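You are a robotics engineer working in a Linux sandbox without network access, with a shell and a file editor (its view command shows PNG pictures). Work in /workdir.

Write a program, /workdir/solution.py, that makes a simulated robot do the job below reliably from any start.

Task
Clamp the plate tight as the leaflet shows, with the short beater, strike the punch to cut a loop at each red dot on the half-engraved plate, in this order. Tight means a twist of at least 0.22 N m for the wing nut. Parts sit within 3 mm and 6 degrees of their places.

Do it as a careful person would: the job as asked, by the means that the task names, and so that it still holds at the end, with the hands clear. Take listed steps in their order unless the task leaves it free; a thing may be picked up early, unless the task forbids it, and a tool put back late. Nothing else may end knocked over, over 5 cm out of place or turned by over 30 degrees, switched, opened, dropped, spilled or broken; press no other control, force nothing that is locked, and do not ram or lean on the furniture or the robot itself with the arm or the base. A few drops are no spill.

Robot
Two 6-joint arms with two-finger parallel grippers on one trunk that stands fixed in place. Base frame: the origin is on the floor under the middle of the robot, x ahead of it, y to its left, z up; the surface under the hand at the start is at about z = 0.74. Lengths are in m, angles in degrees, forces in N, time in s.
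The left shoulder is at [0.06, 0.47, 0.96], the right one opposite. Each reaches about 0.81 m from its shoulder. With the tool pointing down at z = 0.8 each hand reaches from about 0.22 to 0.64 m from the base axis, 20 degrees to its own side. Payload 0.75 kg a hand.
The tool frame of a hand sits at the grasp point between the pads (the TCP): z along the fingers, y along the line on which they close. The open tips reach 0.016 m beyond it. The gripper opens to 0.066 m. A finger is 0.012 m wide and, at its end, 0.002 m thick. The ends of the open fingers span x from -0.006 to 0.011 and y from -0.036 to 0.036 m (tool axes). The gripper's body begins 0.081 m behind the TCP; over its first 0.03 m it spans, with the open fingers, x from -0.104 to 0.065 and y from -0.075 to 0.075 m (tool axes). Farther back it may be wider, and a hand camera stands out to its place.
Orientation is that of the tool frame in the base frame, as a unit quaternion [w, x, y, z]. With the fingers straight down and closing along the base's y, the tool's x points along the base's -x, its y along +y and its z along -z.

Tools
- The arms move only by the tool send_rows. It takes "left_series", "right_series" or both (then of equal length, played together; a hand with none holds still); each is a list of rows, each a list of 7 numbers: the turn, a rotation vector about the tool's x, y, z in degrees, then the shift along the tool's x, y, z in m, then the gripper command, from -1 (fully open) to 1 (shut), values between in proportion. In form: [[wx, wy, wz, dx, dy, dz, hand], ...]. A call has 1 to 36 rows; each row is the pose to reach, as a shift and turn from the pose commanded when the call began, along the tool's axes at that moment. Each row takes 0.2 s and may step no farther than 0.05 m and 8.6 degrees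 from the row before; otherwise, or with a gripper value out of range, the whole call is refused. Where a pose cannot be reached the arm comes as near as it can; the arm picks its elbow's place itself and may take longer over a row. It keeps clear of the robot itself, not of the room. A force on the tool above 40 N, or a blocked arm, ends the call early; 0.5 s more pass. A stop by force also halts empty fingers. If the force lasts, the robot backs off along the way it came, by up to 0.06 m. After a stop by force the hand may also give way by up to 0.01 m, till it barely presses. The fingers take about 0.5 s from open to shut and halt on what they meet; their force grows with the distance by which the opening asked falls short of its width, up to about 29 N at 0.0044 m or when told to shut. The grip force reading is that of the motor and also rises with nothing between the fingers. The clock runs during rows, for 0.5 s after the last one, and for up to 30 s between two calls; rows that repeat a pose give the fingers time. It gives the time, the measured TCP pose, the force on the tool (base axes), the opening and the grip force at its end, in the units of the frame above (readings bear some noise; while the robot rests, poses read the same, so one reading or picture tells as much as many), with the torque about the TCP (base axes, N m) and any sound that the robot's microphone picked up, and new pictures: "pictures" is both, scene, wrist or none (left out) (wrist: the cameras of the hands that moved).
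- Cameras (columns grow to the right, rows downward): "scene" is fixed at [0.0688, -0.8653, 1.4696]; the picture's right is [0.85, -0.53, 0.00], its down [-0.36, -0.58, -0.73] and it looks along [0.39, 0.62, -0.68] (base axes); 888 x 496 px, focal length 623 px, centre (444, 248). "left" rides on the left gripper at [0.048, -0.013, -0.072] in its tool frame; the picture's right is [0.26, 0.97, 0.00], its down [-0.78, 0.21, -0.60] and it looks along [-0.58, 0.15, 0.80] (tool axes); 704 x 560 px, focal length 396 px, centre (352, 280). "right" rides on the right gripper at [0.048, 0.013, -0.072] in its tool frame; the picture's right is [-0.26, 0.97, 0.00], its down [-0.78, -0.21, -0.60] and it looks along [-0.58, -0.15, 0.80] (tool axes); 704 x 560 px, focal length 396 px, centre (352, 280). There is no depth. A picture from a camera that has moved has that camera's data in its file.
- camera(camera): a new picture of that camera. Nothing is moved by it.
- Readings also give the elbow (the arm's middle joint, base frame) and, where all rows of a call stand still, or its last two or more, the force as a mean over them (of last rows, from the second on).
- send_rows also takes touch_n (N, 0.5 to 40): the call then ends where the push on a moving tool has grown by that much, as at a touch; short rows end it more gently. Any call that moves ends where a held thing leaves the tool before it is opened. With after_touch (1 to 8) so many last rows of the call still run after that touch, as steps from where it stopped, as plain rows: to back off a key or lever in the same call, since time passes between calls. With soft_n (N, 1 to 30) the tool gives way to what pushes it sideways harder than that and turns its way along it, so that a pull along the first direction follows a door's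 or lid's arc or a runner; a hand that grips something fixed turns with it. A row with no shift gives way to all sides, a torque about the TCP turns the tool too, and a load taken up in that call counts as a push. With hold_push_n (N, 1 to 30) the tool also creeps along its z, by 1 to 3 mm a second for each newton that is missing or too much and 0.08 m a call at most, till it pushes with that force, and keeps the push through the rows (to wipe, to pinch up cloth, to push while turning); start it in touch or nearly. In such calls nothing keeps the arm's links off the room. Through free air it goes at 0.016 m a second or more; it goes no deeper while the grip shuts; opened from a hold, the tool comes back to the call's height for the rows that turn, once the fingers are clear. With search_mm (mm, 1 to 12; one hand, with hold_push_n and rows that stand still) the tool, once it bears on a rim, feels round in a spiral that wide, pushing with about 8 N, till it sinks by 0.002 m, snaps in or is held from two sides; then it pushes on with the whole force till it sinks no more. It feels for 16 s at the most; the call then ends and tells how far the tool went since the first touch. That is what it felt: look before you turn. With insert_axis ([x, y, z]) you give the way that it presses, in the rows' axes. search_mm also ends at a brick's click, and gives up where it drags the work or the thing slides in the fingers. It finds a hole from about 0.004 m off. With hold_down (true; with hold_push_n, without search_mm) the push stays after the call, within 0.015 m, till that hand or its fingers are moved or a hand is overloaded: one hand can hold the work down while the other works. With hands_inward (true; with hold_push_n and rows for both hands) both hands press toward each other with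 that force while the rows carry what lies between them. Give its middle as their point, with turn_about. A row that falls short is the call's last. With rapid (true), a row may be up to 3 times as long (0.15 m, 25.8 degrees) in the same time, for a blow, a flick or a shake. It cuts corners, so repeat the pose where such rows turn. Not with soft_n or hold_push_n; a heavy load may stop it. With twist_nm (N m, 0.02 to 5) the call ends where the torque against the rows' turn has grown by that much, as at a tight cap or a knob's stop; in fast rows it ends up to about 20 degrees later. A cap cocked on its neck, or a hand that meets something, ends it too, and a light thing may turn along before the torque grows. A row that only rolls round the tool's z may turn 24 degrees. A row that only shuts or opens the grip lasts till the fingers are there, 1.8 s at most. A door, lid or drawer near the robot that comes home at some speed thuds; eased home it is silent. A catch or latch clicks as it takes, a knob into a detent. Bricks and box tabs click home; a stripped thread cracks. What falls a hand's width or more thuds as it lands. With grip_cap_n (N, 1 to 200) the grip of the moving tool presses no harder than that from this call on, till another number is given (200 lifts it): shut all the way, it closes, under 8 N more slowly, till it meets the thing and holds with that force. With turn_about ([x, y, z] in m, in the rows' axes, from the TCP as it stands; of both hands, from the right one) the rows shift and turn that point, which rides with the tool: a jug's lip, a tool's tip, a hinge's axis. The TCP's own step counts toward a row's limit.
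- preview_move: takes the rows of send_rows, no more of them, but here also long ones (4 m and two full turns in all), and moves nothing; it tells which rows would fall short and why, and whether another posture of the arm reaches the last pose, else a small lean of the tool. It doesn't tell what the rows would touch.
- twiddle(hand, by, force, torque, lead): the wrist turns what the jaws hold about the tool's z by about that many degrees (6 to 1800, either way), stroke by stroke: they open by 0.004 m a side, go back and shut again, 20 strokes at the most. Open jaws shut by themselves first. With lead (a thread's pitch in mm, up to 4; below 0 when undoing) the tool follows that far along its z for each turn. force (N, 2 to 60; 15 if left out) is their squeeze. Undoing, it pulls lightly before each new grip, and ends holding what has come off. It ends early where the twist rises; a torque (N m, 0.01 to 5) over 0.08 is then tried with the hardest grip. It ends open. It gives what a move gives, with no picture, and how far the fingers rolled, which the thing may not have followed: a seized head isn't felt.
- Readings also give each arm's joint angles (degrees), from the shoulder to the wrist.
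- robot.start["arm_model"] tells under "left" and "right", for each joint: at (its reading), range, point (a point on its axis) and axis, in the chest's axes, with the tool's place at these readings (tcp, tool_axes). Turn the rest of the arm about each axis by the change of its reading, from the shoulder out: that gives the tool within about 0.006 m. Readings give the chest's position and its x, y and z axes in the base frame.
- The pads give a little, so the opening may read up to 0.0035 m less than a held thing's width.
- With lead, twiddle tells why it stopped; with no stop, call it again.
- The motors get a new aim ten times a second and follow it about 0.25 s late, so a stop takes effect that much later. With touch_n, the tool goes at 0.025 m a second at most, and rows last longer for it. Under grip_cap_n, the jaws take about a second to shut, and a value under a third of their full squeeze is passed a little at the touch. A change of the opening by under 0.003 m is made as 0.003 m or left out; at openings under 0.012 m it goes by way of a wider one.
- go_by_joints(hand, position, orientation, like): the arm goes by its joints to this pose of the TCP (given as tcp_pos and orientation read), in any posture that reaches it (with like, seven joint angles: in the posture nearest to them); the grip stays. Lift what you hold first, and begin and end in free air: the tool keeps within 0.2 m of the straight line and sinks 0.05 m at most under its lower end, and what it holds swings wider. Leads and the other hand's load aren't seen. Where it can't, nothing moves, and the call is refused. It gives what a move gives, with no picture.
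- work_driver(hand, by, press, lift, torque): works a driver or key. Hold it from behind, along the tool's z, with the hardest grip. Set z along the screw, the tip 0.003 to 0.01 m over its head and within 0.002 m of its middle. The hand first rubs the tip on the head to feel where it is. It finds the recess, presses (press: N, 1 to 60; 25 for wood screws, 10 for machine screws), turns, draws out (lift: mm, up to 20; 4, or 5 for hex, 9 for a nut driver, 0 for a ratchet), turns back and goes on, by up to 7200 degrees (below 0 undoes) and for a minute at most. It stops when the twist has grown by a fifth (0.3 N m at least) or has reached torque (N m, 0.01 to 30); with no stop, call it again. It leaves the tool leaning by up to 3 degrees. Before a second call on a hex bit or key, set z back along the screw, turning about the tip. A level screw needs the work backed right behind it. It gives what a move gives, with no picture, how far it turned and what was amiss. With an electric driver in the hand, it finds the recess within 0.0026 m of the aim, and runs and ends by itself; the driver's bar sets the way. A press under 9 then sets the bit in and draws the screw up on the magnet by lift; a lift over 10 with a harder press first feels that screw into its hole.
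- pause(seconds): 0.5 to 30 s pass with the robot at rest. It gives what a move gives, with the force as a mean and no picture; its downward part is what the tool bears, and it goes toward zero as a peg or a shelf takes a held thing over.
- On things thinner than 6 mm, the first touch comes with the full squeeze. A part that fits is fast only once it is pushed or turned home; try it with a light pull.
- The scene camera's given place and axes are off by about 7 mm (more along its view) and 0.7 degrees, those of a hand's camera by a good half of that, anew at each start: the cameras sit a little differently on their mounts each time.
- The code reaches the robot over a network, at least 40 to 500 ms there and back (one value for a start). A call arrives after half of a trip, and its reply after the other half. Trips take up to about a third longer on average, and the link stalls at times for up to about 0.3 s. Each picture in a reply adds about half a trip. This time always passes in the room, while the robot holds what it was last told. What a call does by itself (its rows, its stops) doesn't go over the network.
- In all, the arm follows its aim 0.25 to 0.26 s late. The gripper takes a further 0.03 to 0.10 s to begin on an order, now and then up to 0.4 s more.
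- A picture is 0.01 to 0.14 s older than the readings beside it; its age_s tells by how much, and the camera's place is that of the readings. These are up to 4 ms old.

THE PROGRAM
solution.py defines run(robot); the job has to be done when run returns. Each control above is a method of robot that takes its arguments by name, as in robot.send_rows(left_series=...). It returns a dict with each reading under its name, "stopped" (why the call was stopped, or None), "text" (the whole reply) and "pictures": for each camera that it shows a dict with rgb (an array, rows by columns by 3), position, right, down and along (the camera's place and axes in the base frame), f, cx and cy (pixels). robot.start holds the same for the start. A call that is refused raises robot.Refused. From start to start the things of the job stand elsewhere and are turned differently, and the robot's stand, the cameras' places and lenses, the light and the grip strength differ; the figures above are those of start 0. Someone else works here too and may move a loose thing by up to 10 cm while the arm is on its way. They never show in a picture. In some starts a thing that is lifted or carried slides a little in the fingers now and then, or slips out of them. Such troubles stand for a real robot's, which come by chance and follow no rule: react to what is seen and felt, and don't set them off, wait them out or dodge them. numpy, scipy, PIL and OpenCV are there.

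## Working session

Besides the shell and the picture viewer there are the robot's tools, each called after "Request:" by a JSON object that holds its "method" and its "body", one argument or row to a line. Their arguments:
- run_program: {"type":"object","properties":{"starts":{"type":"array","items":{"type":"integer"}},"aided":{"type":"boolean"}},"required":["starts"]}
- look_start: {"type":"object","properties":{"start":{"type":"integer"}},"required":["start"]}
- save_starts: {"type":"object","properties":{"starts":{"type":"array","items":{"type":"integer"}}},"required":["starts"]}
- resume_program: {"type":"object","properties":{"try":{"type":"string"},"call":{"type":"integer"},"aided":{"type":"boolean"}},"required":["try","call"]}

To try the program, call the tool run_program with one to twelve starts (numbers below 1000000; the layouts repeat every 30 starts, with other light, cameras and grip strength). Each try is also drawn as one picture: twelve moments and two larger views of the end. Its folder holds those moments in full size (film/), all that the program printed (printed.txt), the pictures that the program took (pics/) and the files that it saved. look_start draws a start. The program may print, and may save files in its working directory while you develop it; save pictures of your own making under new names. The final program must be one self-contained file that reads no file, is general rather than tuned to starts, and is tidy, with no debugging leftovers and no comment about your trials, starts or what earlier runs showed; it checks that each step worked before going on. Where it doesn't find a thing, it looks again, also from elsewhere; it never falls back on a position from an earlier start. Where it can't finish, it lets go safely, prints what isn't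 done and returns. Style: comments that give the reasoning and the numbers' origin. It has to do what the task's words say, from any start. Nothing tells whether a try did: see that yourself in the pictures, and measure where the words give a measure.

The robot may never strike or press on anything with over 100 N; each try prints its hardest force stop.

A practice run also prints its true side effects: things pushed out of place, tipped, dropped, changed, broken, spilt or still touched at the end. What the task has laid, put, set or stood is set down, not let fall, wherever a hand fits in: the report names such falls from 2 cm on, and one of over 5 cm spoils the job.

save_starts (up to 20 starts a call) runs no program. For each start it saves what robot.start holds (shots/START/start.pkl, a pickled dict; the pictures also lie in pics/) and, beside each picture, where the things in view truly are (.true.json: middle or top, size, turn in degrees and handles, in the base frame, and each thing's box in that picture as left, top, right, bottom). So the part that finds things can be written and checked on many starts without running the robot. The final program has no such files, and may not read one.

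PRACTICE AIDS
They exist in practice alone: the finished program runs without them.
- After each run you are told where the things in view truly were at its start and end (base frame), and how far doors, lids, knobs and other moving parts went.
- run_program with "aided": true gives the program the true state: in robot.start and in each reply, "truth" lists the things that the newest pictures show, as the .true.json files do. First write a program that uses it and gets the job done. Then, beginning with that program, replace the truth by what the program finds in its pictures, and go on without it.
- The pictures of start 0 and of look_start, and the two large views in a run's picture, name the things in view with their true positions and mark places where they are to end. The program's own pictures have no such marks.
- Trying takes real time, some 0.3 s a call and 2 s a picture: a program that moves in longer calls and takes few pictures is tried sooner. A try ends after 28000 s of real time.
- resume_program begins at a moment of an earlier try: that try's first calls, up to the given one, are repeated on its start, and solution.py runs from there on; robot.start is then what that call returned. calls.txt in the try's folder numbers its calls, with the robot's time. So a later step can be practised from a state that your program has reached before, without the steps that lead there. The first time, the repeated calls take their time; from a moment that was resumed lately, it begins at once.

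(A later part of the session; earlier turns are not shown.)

```bash
cd /workdir; cat src/75_handle.py
```

```text
# ----------------------------------------------------------------------------------------------
# Taking and putting. The hand's camera sees both the part and its place, so what is corrected
# is the gap between the two, in which the arm's own errors cancel.
# ----------------------------------------------------------------------------------------------

def imagined(arm, tool, opening):
    """The view that a hand's camera would have from a tool pose; only its geometry is of use."""
    view = copy.copy(arm.view)
    view.tool, view.camera, view.opening = tool, tool @ arm.mount, opening
    return view


def lookout(shop, arm, thing, tool, terrain):
    """A posture a little back from and over a tool pose, with a good view of a thing."""
    best, best_score = None, -np.inf
    opening = arm.opening if arm.hold else MAX_OPENING
    skin = hand_skin(arm, opening)
    others, top = shop.solids(thing.middle, thing), apply(thing.pose, thing.shape.corners)[:, 2].max()
    # A hand that lies nearly level with its camera underneath has to bow to see the table.
    for bow in (0, 25, 45):
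        for back, up in itertools.product((0, 0.025, 0.05, 0.08), (0.02, 0.04, 0.07, 0.1, 0.13)):
            q = posture(arm.side, shift(up * EZ) @ tool @ shift(0, 0, -back) @ turn(1, bow), ik(arm.side, tool))
            T = fk(arm.side, q)
            # The hand stays above the thing's top, in case it has been moved under it.
            if terrain.gap(terrain.wide, T[None], skin)[0] > 4 * MM and apply(T, skin)[:, 2].min() > top + 3 * MM:
                view = imagined(arm, T, opening)
                points = apply(thing.pose, outline(view, thing.shape, thing.pose, 12)[0])
                score = (view.inside(view.project(points), 15) & ~view.hidden(points, others)).mean() - 2 * (back + up)
                if score > best_score:
                    best, best_score = q, score
        if best_score > 0.4:
            break
    if best is None:
        raise Failed(f"there is no room to look at the {thing.name}")
    return best


def refit(shop, views, thing, stray=6, reaches=(22, 14, 8, 5, 3, 3)):
    """Fits a thing that stands on a level top to new views of it."""
    spin = 0.01 if thing.round else stray
    lean = 3 if thing.name == "punch" else 0.5  # it has that much play in its stand
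    return fit_shape(views, thing.shape, thing.pose, freedom([stray, stray, 1.5], [lean, lean, spin]),
                     reaches, shop.solids(thing.middle, thing))


class Hold:
    """A thing in a hand. `grip` is the tool's pose in the thing's frame."""

    def __init__(self, shop, arm, thing, kind, grip):
        self.shop, self.arm, self.thing, self.kind, self.grip = shop, arm, thing, kind, grip
        self.skin = np.concatenate([cover(solid, 8 * MM) for solid in thing.shape.solids])
        self.origin, self.taken = thing.pose, arm.tool      # where it was taken, and the hand's pose then
        self.settled = grip                     # the grip since the thing was last seen to shift

    @property
    def pose(self):
        return self.arm.tool @ inv(self.grip)

    @property
    def load(self):
        """Points of the thing in the tool's frame."""
        return apply(inv(self.grip), self.skin)

    @property
    def pivoted(self):
        """Whether the thing has turned so far between the pads that the plan for it may not hold."""
        return angle_between(self.grip[:3, 2], (inv(self.origin) @ self.taken)[:3, 2]) > 12

    @property
    def firm(self):
        """Whether the thing still keeps the fingers apart; the pads give by up to 3.5 mm."""
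        return self.arm.opening > self.kind.width * 0.6 - 2 * MM

    def check(self):
        if not self.firm:
            raise Lost(f"the {self.thing.name} is not in the hand")

    def lift(self, height):
        arm = self.arm
        arm.hold = self
        dbg("width", arm.opening)
        self.check()
        arm.load = self.kind.mass
        arm.rise(height, 0.01)
        dbg("lifted", self.thing, gravity_torque(arm.side, arm.q, arm.load)[1], gravity_torque(arm.side, arm.q, 0)[1], (arm.motors - arm.command_q)[1:3], arm.force)
        self.check()
        return self

    def measure(self, view, pivots=(4, 8, 12, 17, 22)):
        """Sees how the thing sits in the fingers: it can slide along the pads and pivot between them.

        Every picture shows it from the same side, so the fits start from the same grip; one after
        the other they would creep along the line of sight.
        """
        self.check()
        starts = itertools.chain(
            [view.tool @ inv(self.settled), view.tool @ inv(self.grip)],
            (view.tool @ turn(1, sign * a) @ inv(self.grip) for a in pivots for sign in (-1, 1)),
            (shift(-slide * MM * EZ) @ view.tool @ inv(self.grip) for slide in (5, 10)))
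        # The fit turns the thing about its own origin, so the pivot between the pads is moved there.
        A = np.eye(6)
        A[:3, 3:] = np.cross(np.eye(3), pos(view.tool - view.tool @ inv(self.grip))).T
        prior, fits = A.T @ freedom(*self.kind.play, view.tool) @ A, []
        others = self.shop.solids(pos(self.pose))
        for start in starts:
            fits.append(fit_shape([view], self.kind.held_shape, start, prior, (24, 16, 10, 6, 4, 3, 3), others))
            if fits[-1].match > 0.7:
                break
        # Only a clearly better fit is believed over the one that stays near the last grip.
        fit = max(fits, key=lambda fit: fit.match + 0.15 * (fit is fits[0]))
        if fit.match > 0.45:
            self.grip = inv(fit.pose) @ view.tool
            if fit is not fits[0]:
                self.settled = self.grip
        return fit

    def carry(self, pose):
        """Takes the thing to a pose in free air."""
        goal = posture(self.arm.side, pose @ self.grip, self.arm.q, pos(inv(self.grip)))
        self.shop.travel(self.arm, goal)
        self.check()

    def line_up(self, pose, height, tolerance=0.6 * MM):
        return self.arm.line_up(pose @ self.grip, height, pos(inv(self.grip)), tolerance)

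    def above(self, pose):
        """How far the thing is over a pose, where the fingers hold it."""
        return self.arm.tool[2, 3] - (pose @ self.grip)[2, 3]

    def release(self, rise=0.04):
        arm = self.arm
        self.thing.pose = self.pose
        arm.load = 0.0
        arm.relax()
        arm.set_grip(self.kind.loose)
        arm.hold = None
        arm.rise(rise)


def hover(arm, tool, opening):
    """Brings a hand from near by to just over a tool pose, from straight above."""
    above, goal = shift(0.03 * EZ) @ tool, arm.dipped(posture(arm.side, tool, arm.q), -7 * MM)
    arm.open_to(opening)
    arm.follow(arm.line(arm.tool, above) + arm.line(above, fk(arm.side, goal)), 0.012)


def approach(shop, arm, thing, tool, opening, views=()):
    """Brings a hand just over a tool pose at a thing, after a last look at it. Gives that pose as it
    has to be now, or None if the thing is so far off that the plan is upset."""
    terrain = shop.terrain()
    arm.open_to(MAX_OPENING)
    shop.travel(arm, lookout(shop, arm, thing, tool, terrain), terrain)
    view = arm.look()
    fit = refit(shop, [view, *views], thing)
    dbg("take", thing, view, fit)
    if fit.match < 0.45:
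        raise Moved(thing)
    change, thing.pose = fit.pose @ inv(thing.pose), fit.pose
    if np.linalg.norm(pos(change @ tool) - pos(tool)) > 7 * MM or abs(heading(change[:3, 0])) > 8:
        return None
    hover(arm, change @ tool, opening)
    return change @ tool


def come_down(arm, thing, tool, gap):
    """Brings the fingers round a thing and shuts them; `gap` is the room that they have below."""
    feel = gap < 3 * MM
    for attempt in range(3):
        arm.descend(arm.line_up(tool, 7 * MM, tolerance=1.2 * MM), (gap + 2 * MM) * feel)
        dbg("at", untwist(arm.tool @ inv(tool))[3:] * 57, (pos(arm.tool) - pos(tool)) * 1e3, gap * 1e3)
        if np.linalg.norm(pos(arm.tool) - pos(tool) + EZ * gap * feel) < (3 + attempt) * MM:
            return arm.set_grip(0)
    raise Lost(f"the fingers do not get round the {thing.name}")


def take(shop, thing, move, lift=0.03, views=()):
    """Takes a thing as planned. If it does not lie as the plan had it, this gives None."""
    arm, kind = shop.arms[move.side], move.kind
    thing.pose = move.start
    tool = approach(shop, arm, thing, move.start @ move.grip, kind.wide, views)
    if tool is None:
        return None
    # Where the fingers' ends have to be just over the ground, they feel for it.
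    ground = shop.terrain(thing)
    gap = ground.gap(ground.tight, tool[None], finger_points(kind.width))[0]
    if gap < -3 * MM:                           # the last look has moved them onto a neighbour
        return None
    come_down(arm, thing, tool, gap)
    return Hold(shop, arm, thing, kind, inv(thing.pose) @ arm.tool).lift(lift)


def take_again(hold, seat):
    """Takes a thing out of its place just as it was put there, where no other grip may have room."""
    shop, arm = hold.shop, hold.arm
    hold.grip = hold.settled = inv(hold.origin) @ hold.taken
    arm.open_to(hold.kind.loose)
    shop.travel(arm, posture(arm.side, shift(0.05 * EZ) @ seat @ hold.grip, arm.q))
    hover(arm, seat @ hold.grip, hold.kind.loose)
    come_down(arm, hold.thing, seat @ hold.grip, 3 * MM)
    hold.lift(0.03)


def rake(shop, thing, sweep):
    """Sweeps a part along the table with the fingers; it may turn or tumble on the way."""
    arm = shop.arms[sweep.side]
    tool = approach(shop, arm, thing, sweep.tool, RAKE_OPENING)
    if tool is not None:
        arm.descend(arm.line_up(tool, 7 * MM, tolerance=1.5 * MM))
        dbg("hooked", (pos(arm.tool) - pos(tool)) * 1e3, arm.force, arm.look())
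        arm.ease(arm.line(tool, shift(sweep.way) @ tool, 0.01), 0.005)
        dbg("raked", (pos(arm.tool) - pos(tool) - sweep.way) * 1e3, arm.force, arm.look())
        arm.rise(0.04)
        thing.pose = shift(sweep.move) @ thing.pose
        shop.find_again(thing)


def set_down(hold, pose, settle=np.eye(4)):
    """Puts a thing down on a level top; `settle` is how it will move once it is let go."""
    arm, thing = hold.arm, hold.thing
    hold.carry(shift(0.02 * EZ) @ pose)
    if hold.kind.exact:
        view = arm.look()
        fit = hold.measure(view)
        dbg("held", hold.thing, view, fit)
    arm.descend(hold.line_up(pose, 8 * MM, 3 * MM), 2.5 * MM)
    dbg("down", hold.above(pose) * 1e3)
    hold.release()
    thing.pose = shift((pos(thing.pose) - pos(pose)) * [1, 1, 0]) @ settle @ pose
    if hold.kind is not KINDS[thing.name]:      # it may have landed any way round
        hold.shop.find_again(thing)


def put_back(hold):
    """Puts a thing down with the hand as it took it, however it may have turned in the fingers since."""
    pose = hold.taken @ inv(hold.grip)
    low, ground = (apply(T, hold.thing.shape.corners)[:, 2].min() for T in (pose, hold.origin))
    set_down(hold, shift(max(ground - low, 0) * EZ) @ pose)


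def align(hold, goal, entry):
    """Brings a thing just over its place (block frame) by sight. Gives that place as this arm sees it,
    and the posture in which the thing enters it."""
    shop, arm, thing = hold.shop, hold.arm, hold.thing
    site, spread = shop.block, inv(freedom([2.5] * 3, [0.5] * 3))
    hold.carry(shift((entry + 0.03) * EZ) @ site @ goal)
    for k in range(4):
        view = arm.look()
        held = hold.measure(view)
        if hold.pivoted and np.isinf(pose_costs(arm.side, site @ goal @ hold.grip, Terrain(shop.standing(), 0),
                                                (hold.kind.width,), hold.kind.mass)):
            dbg("PIVOTED", thing, view, held)
            raise Lost(f"the {thing.name} has turned in the fingers")
        others = shop.solids(hold.pose[:3, 3], thing, block=False) + [(s, hold.pose) for s in thing.shape.solids]
        fit = fit_shape([view], BLOCK_CLOSE, site, inv(spread), (12, 8, 5, 3, 3), others)
        if fit.match > 0.45:
            site, spread = fit.pose, inv(fit.information)
        spread = spread + inv(freedom([0.4] * 3, [0.1] * 3))
        before = arm.q
        landing = hold.line_up(shift(max(entry - MM, 0) * EZ) @ site @ goal, (7 if entry else 11) * MM)
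        dbg("align", thing, view, held, fit, pos(inv(shop.block) @ site) * 1e3, pos(inv(hold.grip)) * 1e3)
        if k and abs(arm.q - before).max() < 0.6:
            break
    return site @ goal, landing


def press_to(hold, seat, depth):
    """Pushes a thing down till it is no more than `depth` over its seat, feeling round if it catches."""
    arm, radius = hold.arm, 1.5 * MM
    for _ in range(8):
        before = hold.above(seat)
        dbg("press", before * 1e3, depth * 1e3, hold.arm.force, (pos(hold.pose) - pos(seat))[:2] * 1e3)
        if before < depth or radius > 5 * MM:
            break
        arm.stir(radius)
        sunk = before - hold.above(seat)
        if sunk < 0.2 * MM:
            radius += MM
        elif hold.above(seat) > depth:          # it is on its way in, and the push is kept up
            arm.ease([arm.dipped(arm.aim, sunk + 0.5 * MM)], 0.003)
    return hold.above(seat) < depth


def insert(hold, goal, entry):
    """Puts a thing into its place; `entry` is the height over that at which it could catch on a rim.
    Gives the place as this arm sees it."""
    arm = hold.arm
    # What the camera judges worst is how far away the thing is, so later tries are made nearer and farther.
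    for farther in np.array([0, 0, 1.5, -1.5, 3, -3]) * MM:
        ahead = inv(hold.shop.block)[:3, :3] @ unit(pos(hold.pose - arm.tool @ arm.mount) * [1, 1, 0])
        seat, landing = align(hold, shift(farther * ahead) @ goal, entry)
        # 5 mm of overtravel press with 5 to 15 N, depending on the arm's reach.
        arm.descend(landing, np.clip(entry, 2.5 * MM, 5 * MM))
        entered = not entry or press_to(hold, seat, max(entry - 2.8 * MM, 2.2 * MM))
        # A nut slides the last bit by itself; more pushing would only cock it in the fingers.
        enough = (4.2 if hold.thing.name == "nut" else 1.2) * MM
        while entry and entered and hold.above(seat) > enough:
            before = hold.above(seat)
            down = min(before + 3 * MM, 8 * MM)
            arm.drive(arm.q, arm.line(arm.tool, shift(0, 0, -down) @ arm.tool, 0.004), 0.003)
            entered = press_to(hold, seat, max(before - 2 * MM, 2.8 * MM, enough))
            if before < 3.5 * MM:
                break
        if entered:
            dbg("seat", hold.above(seat) * 1e3, arm.force)
            hold.release()
            return seat
        arm.rise(entry + 0.01 - hold.above(seat), 0.006)
        hold.settled = hold.grip
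        if hold.pivoted:
            break                               # a new grip is better
    raise Lost(f"the {hold.thing.name} does not go into its place")


# What else a strap or a nut can do on its stud: swing round, or sit cocked on the tip.
ON_A_STUD = [*turn(2, [20, -20, 40, -40, 60, -60, 90]),
             *(shift(6 * MM * EZ) @ turn(axis, a) for a in (15, -15, 30, -30) for axis in (0, 1))]


def inspect(shop, arm, thing, play, near=True):
    """Sees how a thing sits on the block, by fitting both to the same views; gives its pose there.

    `play`: mm by which its place lets it stray sideways; `near`: whether the hand is over it already.
    """
    arm.open_to(MAX_OPENING)
    pose, seen = thing.pose, 0
    prior = freedom([play, play, 3], [3, 3, 0.01 if thing.round else 5])
    for swing in [None] * near + [0, 60, -60]:
        for view in [arm.look()] if swing is None else shop.peek(arm, thing.middle, 0.2, swing, 10):
            site = fit_shape([view], BLOCK_CLOSE, shop.block, freedom([2] * 3, [0.4] * 3), (10, 7, 5, 3, 3),
                             shop.solids(thing.middle, block=False))
            error = site.pose @ inv(shop.block) if site.match > 0.4 else np.eye(4)
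            fits = []
            for guess in [np.eye(4)] + ON_A_STUD * (thing.name in ("strap", "nut") and not seen):
                fits.append(fit_shape([view], thing.shape, error @ pose @ guess, prior, (14, 9, 6, 4, 3, 3),
                                      shop.solids(thing.middle, thing)))
                if fits[-1].match > 0.65:
                    break
            fit = max(fits, key=lambda fit: fit.match + 0.1 * (fit is fits[0]))
            spread = np.sqrt(np.diag(inv(fit.information)))
            dbg("inspect", thing, view, fit, site, spread * ([1e3] * 3 + [57] * 3))
            if fit.match > 0.45:
                pose, prior, seen = inv(error) @ fit.pose, fit.information, seen + 1
                if spread[:3].max() < 1.1 * MM and spread[5] < np.radians(2):
                    thing.pose = pose
                    return inv(shop.block) @ pose
    if seen < 2:
        raise Lost(f"the {thing.name} is not seen in its place")
    thing.pose = pose
    return inv(shop.block) @ pose
```

```bash
cd /workdir; cat src/78_build.py
```

```text
# ----------------------------------------------------------------------------------------------
# Putting the clamp together
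# ----------------------------------------------------------------------------------------------

def get_clear(shop, trouble):
    """After a stop or a slip: lifts the hands that are down at work. Gives the things that are missing."""
    note("trouble:", trouble)
    dbg("TROUBLE", trouble)
    dropped = [trouble.thing] if isinstance(trouble, Moved) else []
    for arm in shop.arms.values():
        with contextlib.suppress(Lost, Stopped):
            arm.send([arm.command] * 3)         # the fingers get time to shut on nothing
        if arm.hold and not arm.hold.firm:
            dropped.append(arm.hold.thing)
            arm.hold.thing.pose = arm.hold.pose
            arm.hold, arm.load = None, 0.0
            dbg("dropped", dropped[-1], arm.look(), pos(dropped[-1].pose), tru(shop, arm, dropped[-1].name))
        if arm.tool[2, 3] < TABLE + 0.2 and arm is not shop.waiting:
            with contextlib.suppress(Lost, Stopped):
                arm.rise(0.04)
    return dropped


def recover(shop, thing, trouble, place=None):
    """Gets back to empty hands, and to knowing where a thing is. It may have got into its place after all."""
    for attempt in range(3):
        get_clear(shop, trouble)
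        try:
            for arm in shop.arms.values():
                if arm.hold:
                    put_back(arm.hold)
            if place and np.linalg.norm((thing.middle - pos(shop.block @ place.pose))[:2]) < 0.02:
                last, poses = thing.pose, shop.block @ place.pose @ KINDS[thing.name].alike
                thing.pose = poses[np.argmin(angle_between(poses[:, :3, 0], last[:3, 0]))]
                with contextlib.suppress(Lost):
                    return place.claim(thing, inspect(shop, shop.nearest_arm(thing.middle), thing, 3, False))
            return shop.find_again(thing)
        except (Lost, Stopped) as again:
            trouble = again
    raise Failed(f"trouble with a {thing.name}: {trouble}")


def start_station(shop, thing, terrain):
    kind = KINDS[thing.name]
    return Station(kind, thing.pose, terrain, (kind.width, kind.wide))


def fetch(shop, thing):
    """Brings a part that no grip suits to an easier spot or rest, or else a part that is in its way."""
    neighbours = [t for t in shop.things if t.name in SMALL_PARTS and not t.placed and t is not thing]
    for part in [thing] + [t for t in neighbours if np.linalg.norm(t.middle - thing.middle) < 0.12]:
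        kind = STRAP_ON_EDGE if part.name == "strap" and abs(part.pose[2, 2]) < 0.5 else KINDS[part.name]
        terrain = shop.terrain(part)
        move = plan_fetch(kind, part.pose, terrain, shop.terrain(), shop.block, shop.rng)
        sweep = not move and plan_rake(kind, part.pose, terrain, shop.block, shop.rng)
        if move or sweep:
            if move: dbg("fetch", part, move.kind.exact, move.side, move.cost, pos(move.start), pos(move.end))
            else: dbg("rake", part, sweep.side, sweep.cost, pos(part.pose) * 1e3, sweep.way * 1e3, angle_between(sweep.tool[:3, 2], -EZ), (pos(sweep.tool @ shift(FINGER_END))[2] - TABLE) * 1e3)
            try:
                if sweep:
                    rake(shop, part, sweep)
                elif hold := take(shop, part, move):
                    set_down(hold, move.end, move.settle)
            except (Lost, Stopped) as trouble:
                recover(shop, part, trouble)
            return True
    return False


def fetch_early(shop, places):
    """Fetches the parts that the finished clamp would shut off, while the block is still bare."""
    clamp = [(KINDS[place.name].shape, shop.block @ place.pose) for place in places]
    for thing in [t for t in shop.things if t.name in SMALL_PARTS]:
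        for attempt in range(8):
            if start_station(shop, thing, Terrain(shop.standing(thing) + clamp)).least < 3 or not fetch(shop, thing):
                break


def goal_station(shop, place, thing):
    kind, (poses, slack) = KINDS[place.name], place.choices()
    for aim in (1, 0):                          # parts are put by sight, and may brush a stud if need be
        goal = Station(kind, shop.block @ poses, Terrain(shop.standing(thing), aim), (kind.width, kind.loose), slack)
        if np.isfinite(goal.least):
            return goal
    raise Failed(f"no hand reaches the place of a {place.name}")


def put_in(hold, place, end):
    """Lets a part go at a pose in or just over its place, and sees how it sits. One that sits askew
    where the planner finds no grip for it is taken out again as it was put in."""
    shop, thing, drop = hold.shop, hold.thing, end[2, 3] - place.pose[2, 3]
    for attempt in range(3):
        seat = insert(hold, end, place.entry - drop)
        thing.pose = shift(0, 0, -drop) @ shop.block @ end
        place.claim(thing, inspect(shop, hold.arm, thing, 0.8 if place.entry else 3))
        if thing.placed or attempt == 2 or np.isfinite(start_station(shop, thing, shop.terrain(thing)).least):
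            return
        dbg("RETAKE", thing)
        take_again(hold, seat)


def fit_part(shop, place):
    """Brings a part into its place and sees that it sits there."""
    kind = KINDS[place.name]
    spare = [t for t in shop.things if t.name == place.name and not t.placed]
    goal = goal_station(shop, place, spare[0])
    starts = [start_station(shop, t, shop.terrain(t)) for t in spare]
    thing = spare[np.argmin([min(Move(kind, start, goal).cost, start.least + 10) for start in starts])]
    for attempt in range(14):
        try:
            terrain = shop.terrain(thing)
            start = start_station(shop, thing, terrain)
            move = np.isfinite(start.least) and plan_move(kind, start, goal_station(shop, place, thing), terrain, shop.block, shop.rng)
            if not move:
                if not fetch(shop, thing):
                    shop.find_again(thing)      # it may not lie quite as it seemed
                continue
            dbg("plan", thing, move.side, move.settle is None, move.cost, move.total, move.searched,
                int(angle_between((move.start @ move.grip)[:3, 2], -EZ)), int(angle_between((move.end @ move.grip)[:3, 2], -EZ)))
            hold = take(shop, thing, move)
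            if hold and move.settle is not None:
                set_down(hold, move.end, move.settle)
            elif hold:
                put_in(hold, place, inv(shop.block) @ move.end)
        except (Lost, Stopped) as trouble:
            recover(shop, thing, trouble, place)
        if thing.placed:
            return
    raise Failed(f"a {place.name} could not be brought into its place")
```

```bash
cd /workdir; cat src/40_arm.py
```

```text
# ----------------------------------------------------------------------------------------------
# Moving an arm. Plans are in true joint angles; the motors read these less the calibrated
# offsets, and are commanded that much further as their friction will hold them back.
# ----------------------------------------------------------------------------------------------

SHOULDER_JOINT = np.array([0, 1.0, 0, 0, 0, 0])


def quaternion_pose(p, q):
    T = shift(p)
    T[:3, :3] = Rotation.from_quat([*q[1:], q[0]]).as_matrix()
    return T


class Arm:
    def __init__(self, robot, side):
        self.robot, self.side = robot, side
        self.offsets = np.zeros(6)
        self.hold, self.load = None, 0.0        # what is in the hand, and its mass in kg
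        self.grip = -1.0
        self.learned = np.zeros((2, 6))         # lag beyond the model, going up and going down
        self.read(robot.start)
        picture = robot.start["pictures"][side]
        camera = shift(picture["position"])
        axes = np.array([picture[k] for k in ("right", "down", "along")]).T
        camera[:3, :3] = Rotation.from_matrix(axes).as_matrix()
        self.nominal_mount = inv(self.reported) @ camera
        self.mount = self.nominal_mount.copy()
        self.rebase(self.reported, self.motors)

    def rebase(self, command, command_q, adrift=True):
        self.command, self.command_q = command, command_q.copy()
        self.aim = self.q                       # the posture that the command is meant to give
        self.way = np.zeros(6)                  # the way each joint last went
        self.adrift = adrift                    # whether the robot's own command may differ from this one

    # -- readings --

    def read(self, reply):
        self.reply, s = reply, self.side
        self.reported = quaternion_pose(reply[s + "_tcp_pos"], reply[s + "_orientation"])
        self.opening, self.force = reply[s + "_gripper_width"], np.array(reply[s + "_ft_force"])
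        self.twist = self.reported[:3, 2] @ reply[s + "_ft_torque"]     # N m about the fingers' axis
        # The angles are rounded to 0.1 degrees, which is 1 mm at the tool; the pose refines them.
        q = np.delete(reply[s + "_joint angles"], 2) * JOINT_SIGN[s]
        T = fk(s, q)
        miss = np.r_[pos(self.reported) - pos(T), untwist(self.reported @ inv(T))[3:]]
        weight = 1 / np.array([1e-4] * 3 + [1e-3] * 3)
        J = jacobian(s, q) * weight[:, None]
        self.motors = q + np.linalg.solve(J.T @ J + np.eye(6) / 0.05 ** 2, J.T @ (miss * weight))

    @property
    def q(self):
        return self.motors + self.offsets

    @property
    def tool(self):
        return fk(self.side, self.q)

    def look(self):
        """A picture with the arm at rest."""
        self.view = View(self, self.send([self.command], pictures="wrist")["pictures"][self.side])
        return self.view

    # -- commands --

    def call(self, control, **arguments):
        try:
            self.read(control(**arguments))
        except self.robot.Refused as refusal:
            self.adrift = True
            raise Stopped(str(refusal)) from refusal
        if self.reply["stopped"]:
            # After a stop the robot takes a measured pose as its command.
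            self.rebase(self.reported, self.motors)
            raise (Lost if "left the tool" in self.reply["stopped"] else Stopped)(self.reply["stopped"])

    def neutral(self, q):
        """The command under which the joints stay at a posture, with their friction to spare both ways."""
        return q - self.offsets - (self.lag(q, np.ones(6)) + self.lag(q, -np.ones(6))) / 2

    def anchor(self, q):
        """Goes to a posture by an absolute command. Rows count from the robot's last command, which it
        changes without saying to what after a stop or at the end of its reach."""
        command_q = self.neutral(q)
        T = fk(self.side, command_q)
        x, y, z, w = Rotation.from_matrix(T[:3, :3]).as_quat().tolist()
        like = np.insert(q * JOINT_SIGN[self.side], 2, 0).tolist()
        self.call(self.robot.go_by_joints, hand=self.side, position=pos(T).tolist(), orientation=[w, x, y, z], like=like)
        self.rebase(T, command_q, False)

    def send(self, poses, **options):
        """Commands these poses, one a row, in as many calls as it takes."""
        for first in range(0, len(poses), 36):
            batch = poses[first:first + 36]
            steps = untwist(inv(self.command) @ np.array(batch))
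            rows = np.c_[np.degrees(steps[:, 3:]), steps[:, :3], np.full(len(batch), self.grip)]
            self.call(self.robot.send_rows, **{self.side + "_series": rows.tolist()}, **options)
            self.command = batch[-1]
        return self.reply

    def lag(self, q, way):
        """Degrees by which each motor comes to rest off its command, going one way or the other.

        Measured in slow moves through free air; it grows with the torque that a joint bears.
        """
        g = gravity_torque(self.side, q, self.load)
        up = [-0.13, 0.085 * g[1] - 0.4, -0.15, 0.5 * g[3] - 0.15, 0.5 * g[4] - 0.1, -0.1]
        down = [0.15, 0.24 * g[1] + 0.6, 0.15 * g[2], 0.5 * g[3] + 0.15, 0.5 * g[4] + 0.28, 0.1]
        return np.where(way > 0, up + self.learned[0], down + self.learned[1])

    def rows(self, first, last, rapid=False):
        """Poses from one command to the next. A row may step 0.05 m and 8.6 degrees, or 24 if it only
        rolls; a rapid one thrice that."""
        span = untwist(inv(fk(self.side, first)) @ fk(self.side, last))
        most = 8.2 if (last - first)[:5].any() else 23
        share = max(np.linalg.norm(span[:3]) / 0.047, np.degrees(np.linalg.norm(span[3:])) / most)
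        return list(fk(self.side, np.linspace(first, last, int(share / (3 if rapid else 1)) + 2)[1:]))

    def drive(self, q, path, speed, hold=1, **options):
        """Commands the way from posture q through others, at so many metres a row at the most."""
        command_q, way, poses = self.command_q, self.way, [self.command]
        for goal in path:
            change = goal - q
            moves = abs(change) > 0.03          # a third of an encoder step
            way = np.where(moves, np.sign(change), way)
            span = np.linalg.norm(pos(fk(self.side, q)) - pos(fk(self.side, goal)))
            rows, share = np.ceil(max(span / speed, abs(change).max() / speed / 400, 1)), 0.0
            while share < 0.999:
                step = 1 / rows
                if change[1] < -0.03 and not options.get("rapid"):
                    # A shoulder that is asked to lift faster than it can trips the force stop.
                    step = min(step, max(2 * lifting_reserve(self.side, q + change * share, self.load), 0.6) / -change[1])
                share = min(share + step, 1)
                via = q + change * share
                aim = np.where(moves, via - self.offsets - self.lag(via, way), command_q)
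                poses += self.rows(command_q, aim, options.get("rapid"))
                command_q = aim
            q = np.where(moves, goal, q)
        self.send(poses[1:] + poses[-1:] * hold, **options)
        self.command_q, self.way, self.aim = command_q, way, q

    def follow(self, path, speed=0.04, **options):
        """Moves through postures in free air."""
        if self.adrift:
            with contextlib.suppress(Stopped):
                before = self.q
                self.anchor(self.q)
                dbg("anchor", self.q - before)
        leg = path[-1] - ([self.q] + list(path))[-2]
        self.drive(self.q, path, speed, **options)
        self.adrift = np.linalg.norm(pos(self.tool - fk(self.side, self.aim))) > 12 * MM
        if self.adrift: dbg("ADRIFT", self.side, speed, self.q - self.aim, self.q.round())
        # Only slow last legs show the friction; fast ones overshoot.
        if speed <= 0.015 and not self.adrift:
            miss = np.clip(self.q - self.aim, -0.5, 0.5) * (abs(leg) > 0.4) * 0.35
            self.learned = np.clip(self.learned + [miss * (self.way > 0), miss * (self.way < 0)], -0.8, 0.8)

    def ease(self, path, speed=0.004, **options):
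        """Slow moves in or near contact. They go on from the last aim and not from the readings,
        so the soft joints give way to what the hand meets."""
        self.drive(self.aim, path, speed, **options)

    def relax(self):
        """Takes the strain off whatever the hand touches: the joints are told to stay where they are."""
        q, command_q = self.q, self.neutral(self.q)
        self.send(self.rows(self.command_q, command_q))
        self.command_q, self.aim, self.way = command_q, q, np.zeros(6)

    def stir(self, radius):
        """Draws a small circle with waist and wrist, while shoulder and elbow keep their push. The more
        level the hand, the flatter the circle, since the wrist would only bob it up and down."""
        share = np.array([0.3, 0, 0, 1, 1, 0])
        slopes = jacobian(self.side, self.aim)[:3] * share * [[1], [1], [0.7]]
        steer = share[:, None] * np.linalg.pinv(np.r_[slopes, 0.2 * MM * np.eye(6)])[:, :2]
        middle = self.aim
        self.ease([middle + steer @ polar(radius, a) for a in range(0, 361, 45)] + [middle], 0.01)

    def dipped(self, q, depth):
        """The posture in which the shoulder alone has taken the tool down by so much."""
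        return q + SHOULDER_JOINT * depth / -jacobian(self.side, q)[2, 1]

    def descend(self, landing, beyond=0.0, speed=0.003):
        """Comes down to a posture by the shoulder, and is told to go `beyond` it. Small steps first
        take up the friction, which varies by several millimetres; the rest is then followed exactly."""
        start, drop = self.tool[2, 3], self.tool[2, 3] - fk(self.side, landing)[2, 3]
        # The first step starts from the present command, or half a degree short of where the shoulder should give.
        expected = self.lag(self.q, np.ones(6))[1]
        spare = (self.motors - self.command_q)[1] - expected if self.way[1] > 0 else 0.5
        self.aim = self.q - SHOULDER_JOINT * spare
        for _ in range(8):
            self.ease([self.dipped(self.aim, 2.5 * MM)], speed)
            if start - self.tool[2, 3] > MM:
                break
        dbg("descend", _, spare, (self.q - self.aim)[1], (start - self.tool[2, 3]) * 1e3, drop * 1e3)
        self.ease([self.dipped(self.aim, max(drop - start + self.tool[2, 3], 0) + beyond)], speed)
        short = drop - start + self.tool[2, 3]
        if short > 1.5 * MM and not beyond:
            self.ease([self.dipped(self.aim, min(short, 6 * MM))], speed)

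    def line_up(self, T, height, point=np.zeros(3), tolerance=0.6 * MM):
        """Gets ready to come down onto a pose by the shoulder alone; gives the posture down there.

        The shoulder moves smoothly, but the other joints stick and then jump by half a degree,
        some 2 mm at the tool. So they are set beforehand: the wrist is drawn back and brought up
        again till the shoulder's arc takes `point` (tool frame) through its place.
        """
        ideal = posture(self.side, T, self.q, point)
        change = self.dipped(ideal, -height) - self.q
        change *= abs(change) > [0.3, 0.15, 0.7, 2, 2, 2]
        if change.any():
            self.follow([self.q + change], 0.01)

        def askew(q):
            return np.degrees(np.linalg.norm(untwist(fk(self.side, q) @ inv(fk(self.side, ideal)))[3:]))

        for attempt in range(8):
            landing = posture(self.side, T, self.q, point, keep=(0, 2, 3, 4, 5))
            miss = np.linalg.norm(pos((fk(self.side, landing) - T) @ shift(point)))
            better = posture(self.side, T, self.q, point, keep=(0, 2))
            if askew(better) > 2.5:             # the wrist of a level hand cannot make up for the elbow
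                better = posture(self.side, T, self.q, point, keep=(0,))
            change = self.dipped(better, -height) - self.q
            if attempt == 7 or (miss < tolerance * (1 + attempt / 6) and (askew(landing) < 1.2 or abs(change[2:]).max() < 1)):
                dbg("line_up", attempt, miss * 1e3, askew(landing))
                return landing
            moves = abs(change) > [1, 0, 0.1, 0.1, 0.1, 0.4]
            # The shoulder joins in only where the hand would otherwise end up too low.
            moves[1] = change[1] < self.dipped(self.q, -height / 2)[1] - self.q[1]
            self.follow([self.q + (change - [0, 0.5, 0.8, 1.1, 1.1, 1.1]) * moves, self.q + change * moves], 0.008)

    def line(self, start, end, step=0.015, **how):
        """Postures along a straight line between two tool poses, without the first."""
        span = np.r_[pos(end) - pos(start), untwist(end @ inv(start))[3:]]
        n = int(max(np.linalg.norm(span[:3]) / step, np.degrees(np.linalg.norm(span[3:])) / 10)) + 1
        path = [self.q]
        for k in range(1, n + 1):
            path.append(posture(self.side, about(pos(start), twist(span * k / n)) @ start, path[-1], **how))
        return path[1:]

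    def rise(self, height, speed=0.012):
        self.follow(self.line(self.tool, shift(height * EZ) @ self.tool, 0.01), speed)

    def open_to(self, opening):
        """Sets the fingers' opening for the moves that follow."""
        self.grip = float(np.clip(1 - 2 * opening / MAX_OPENING, -1, 1))

    def set_grip(self, opening, **options):
        """Opens or shuts the fingers with the arm at rest."""
        self.open_to(opening)
        self.send([self.command] * 3, **options)
```

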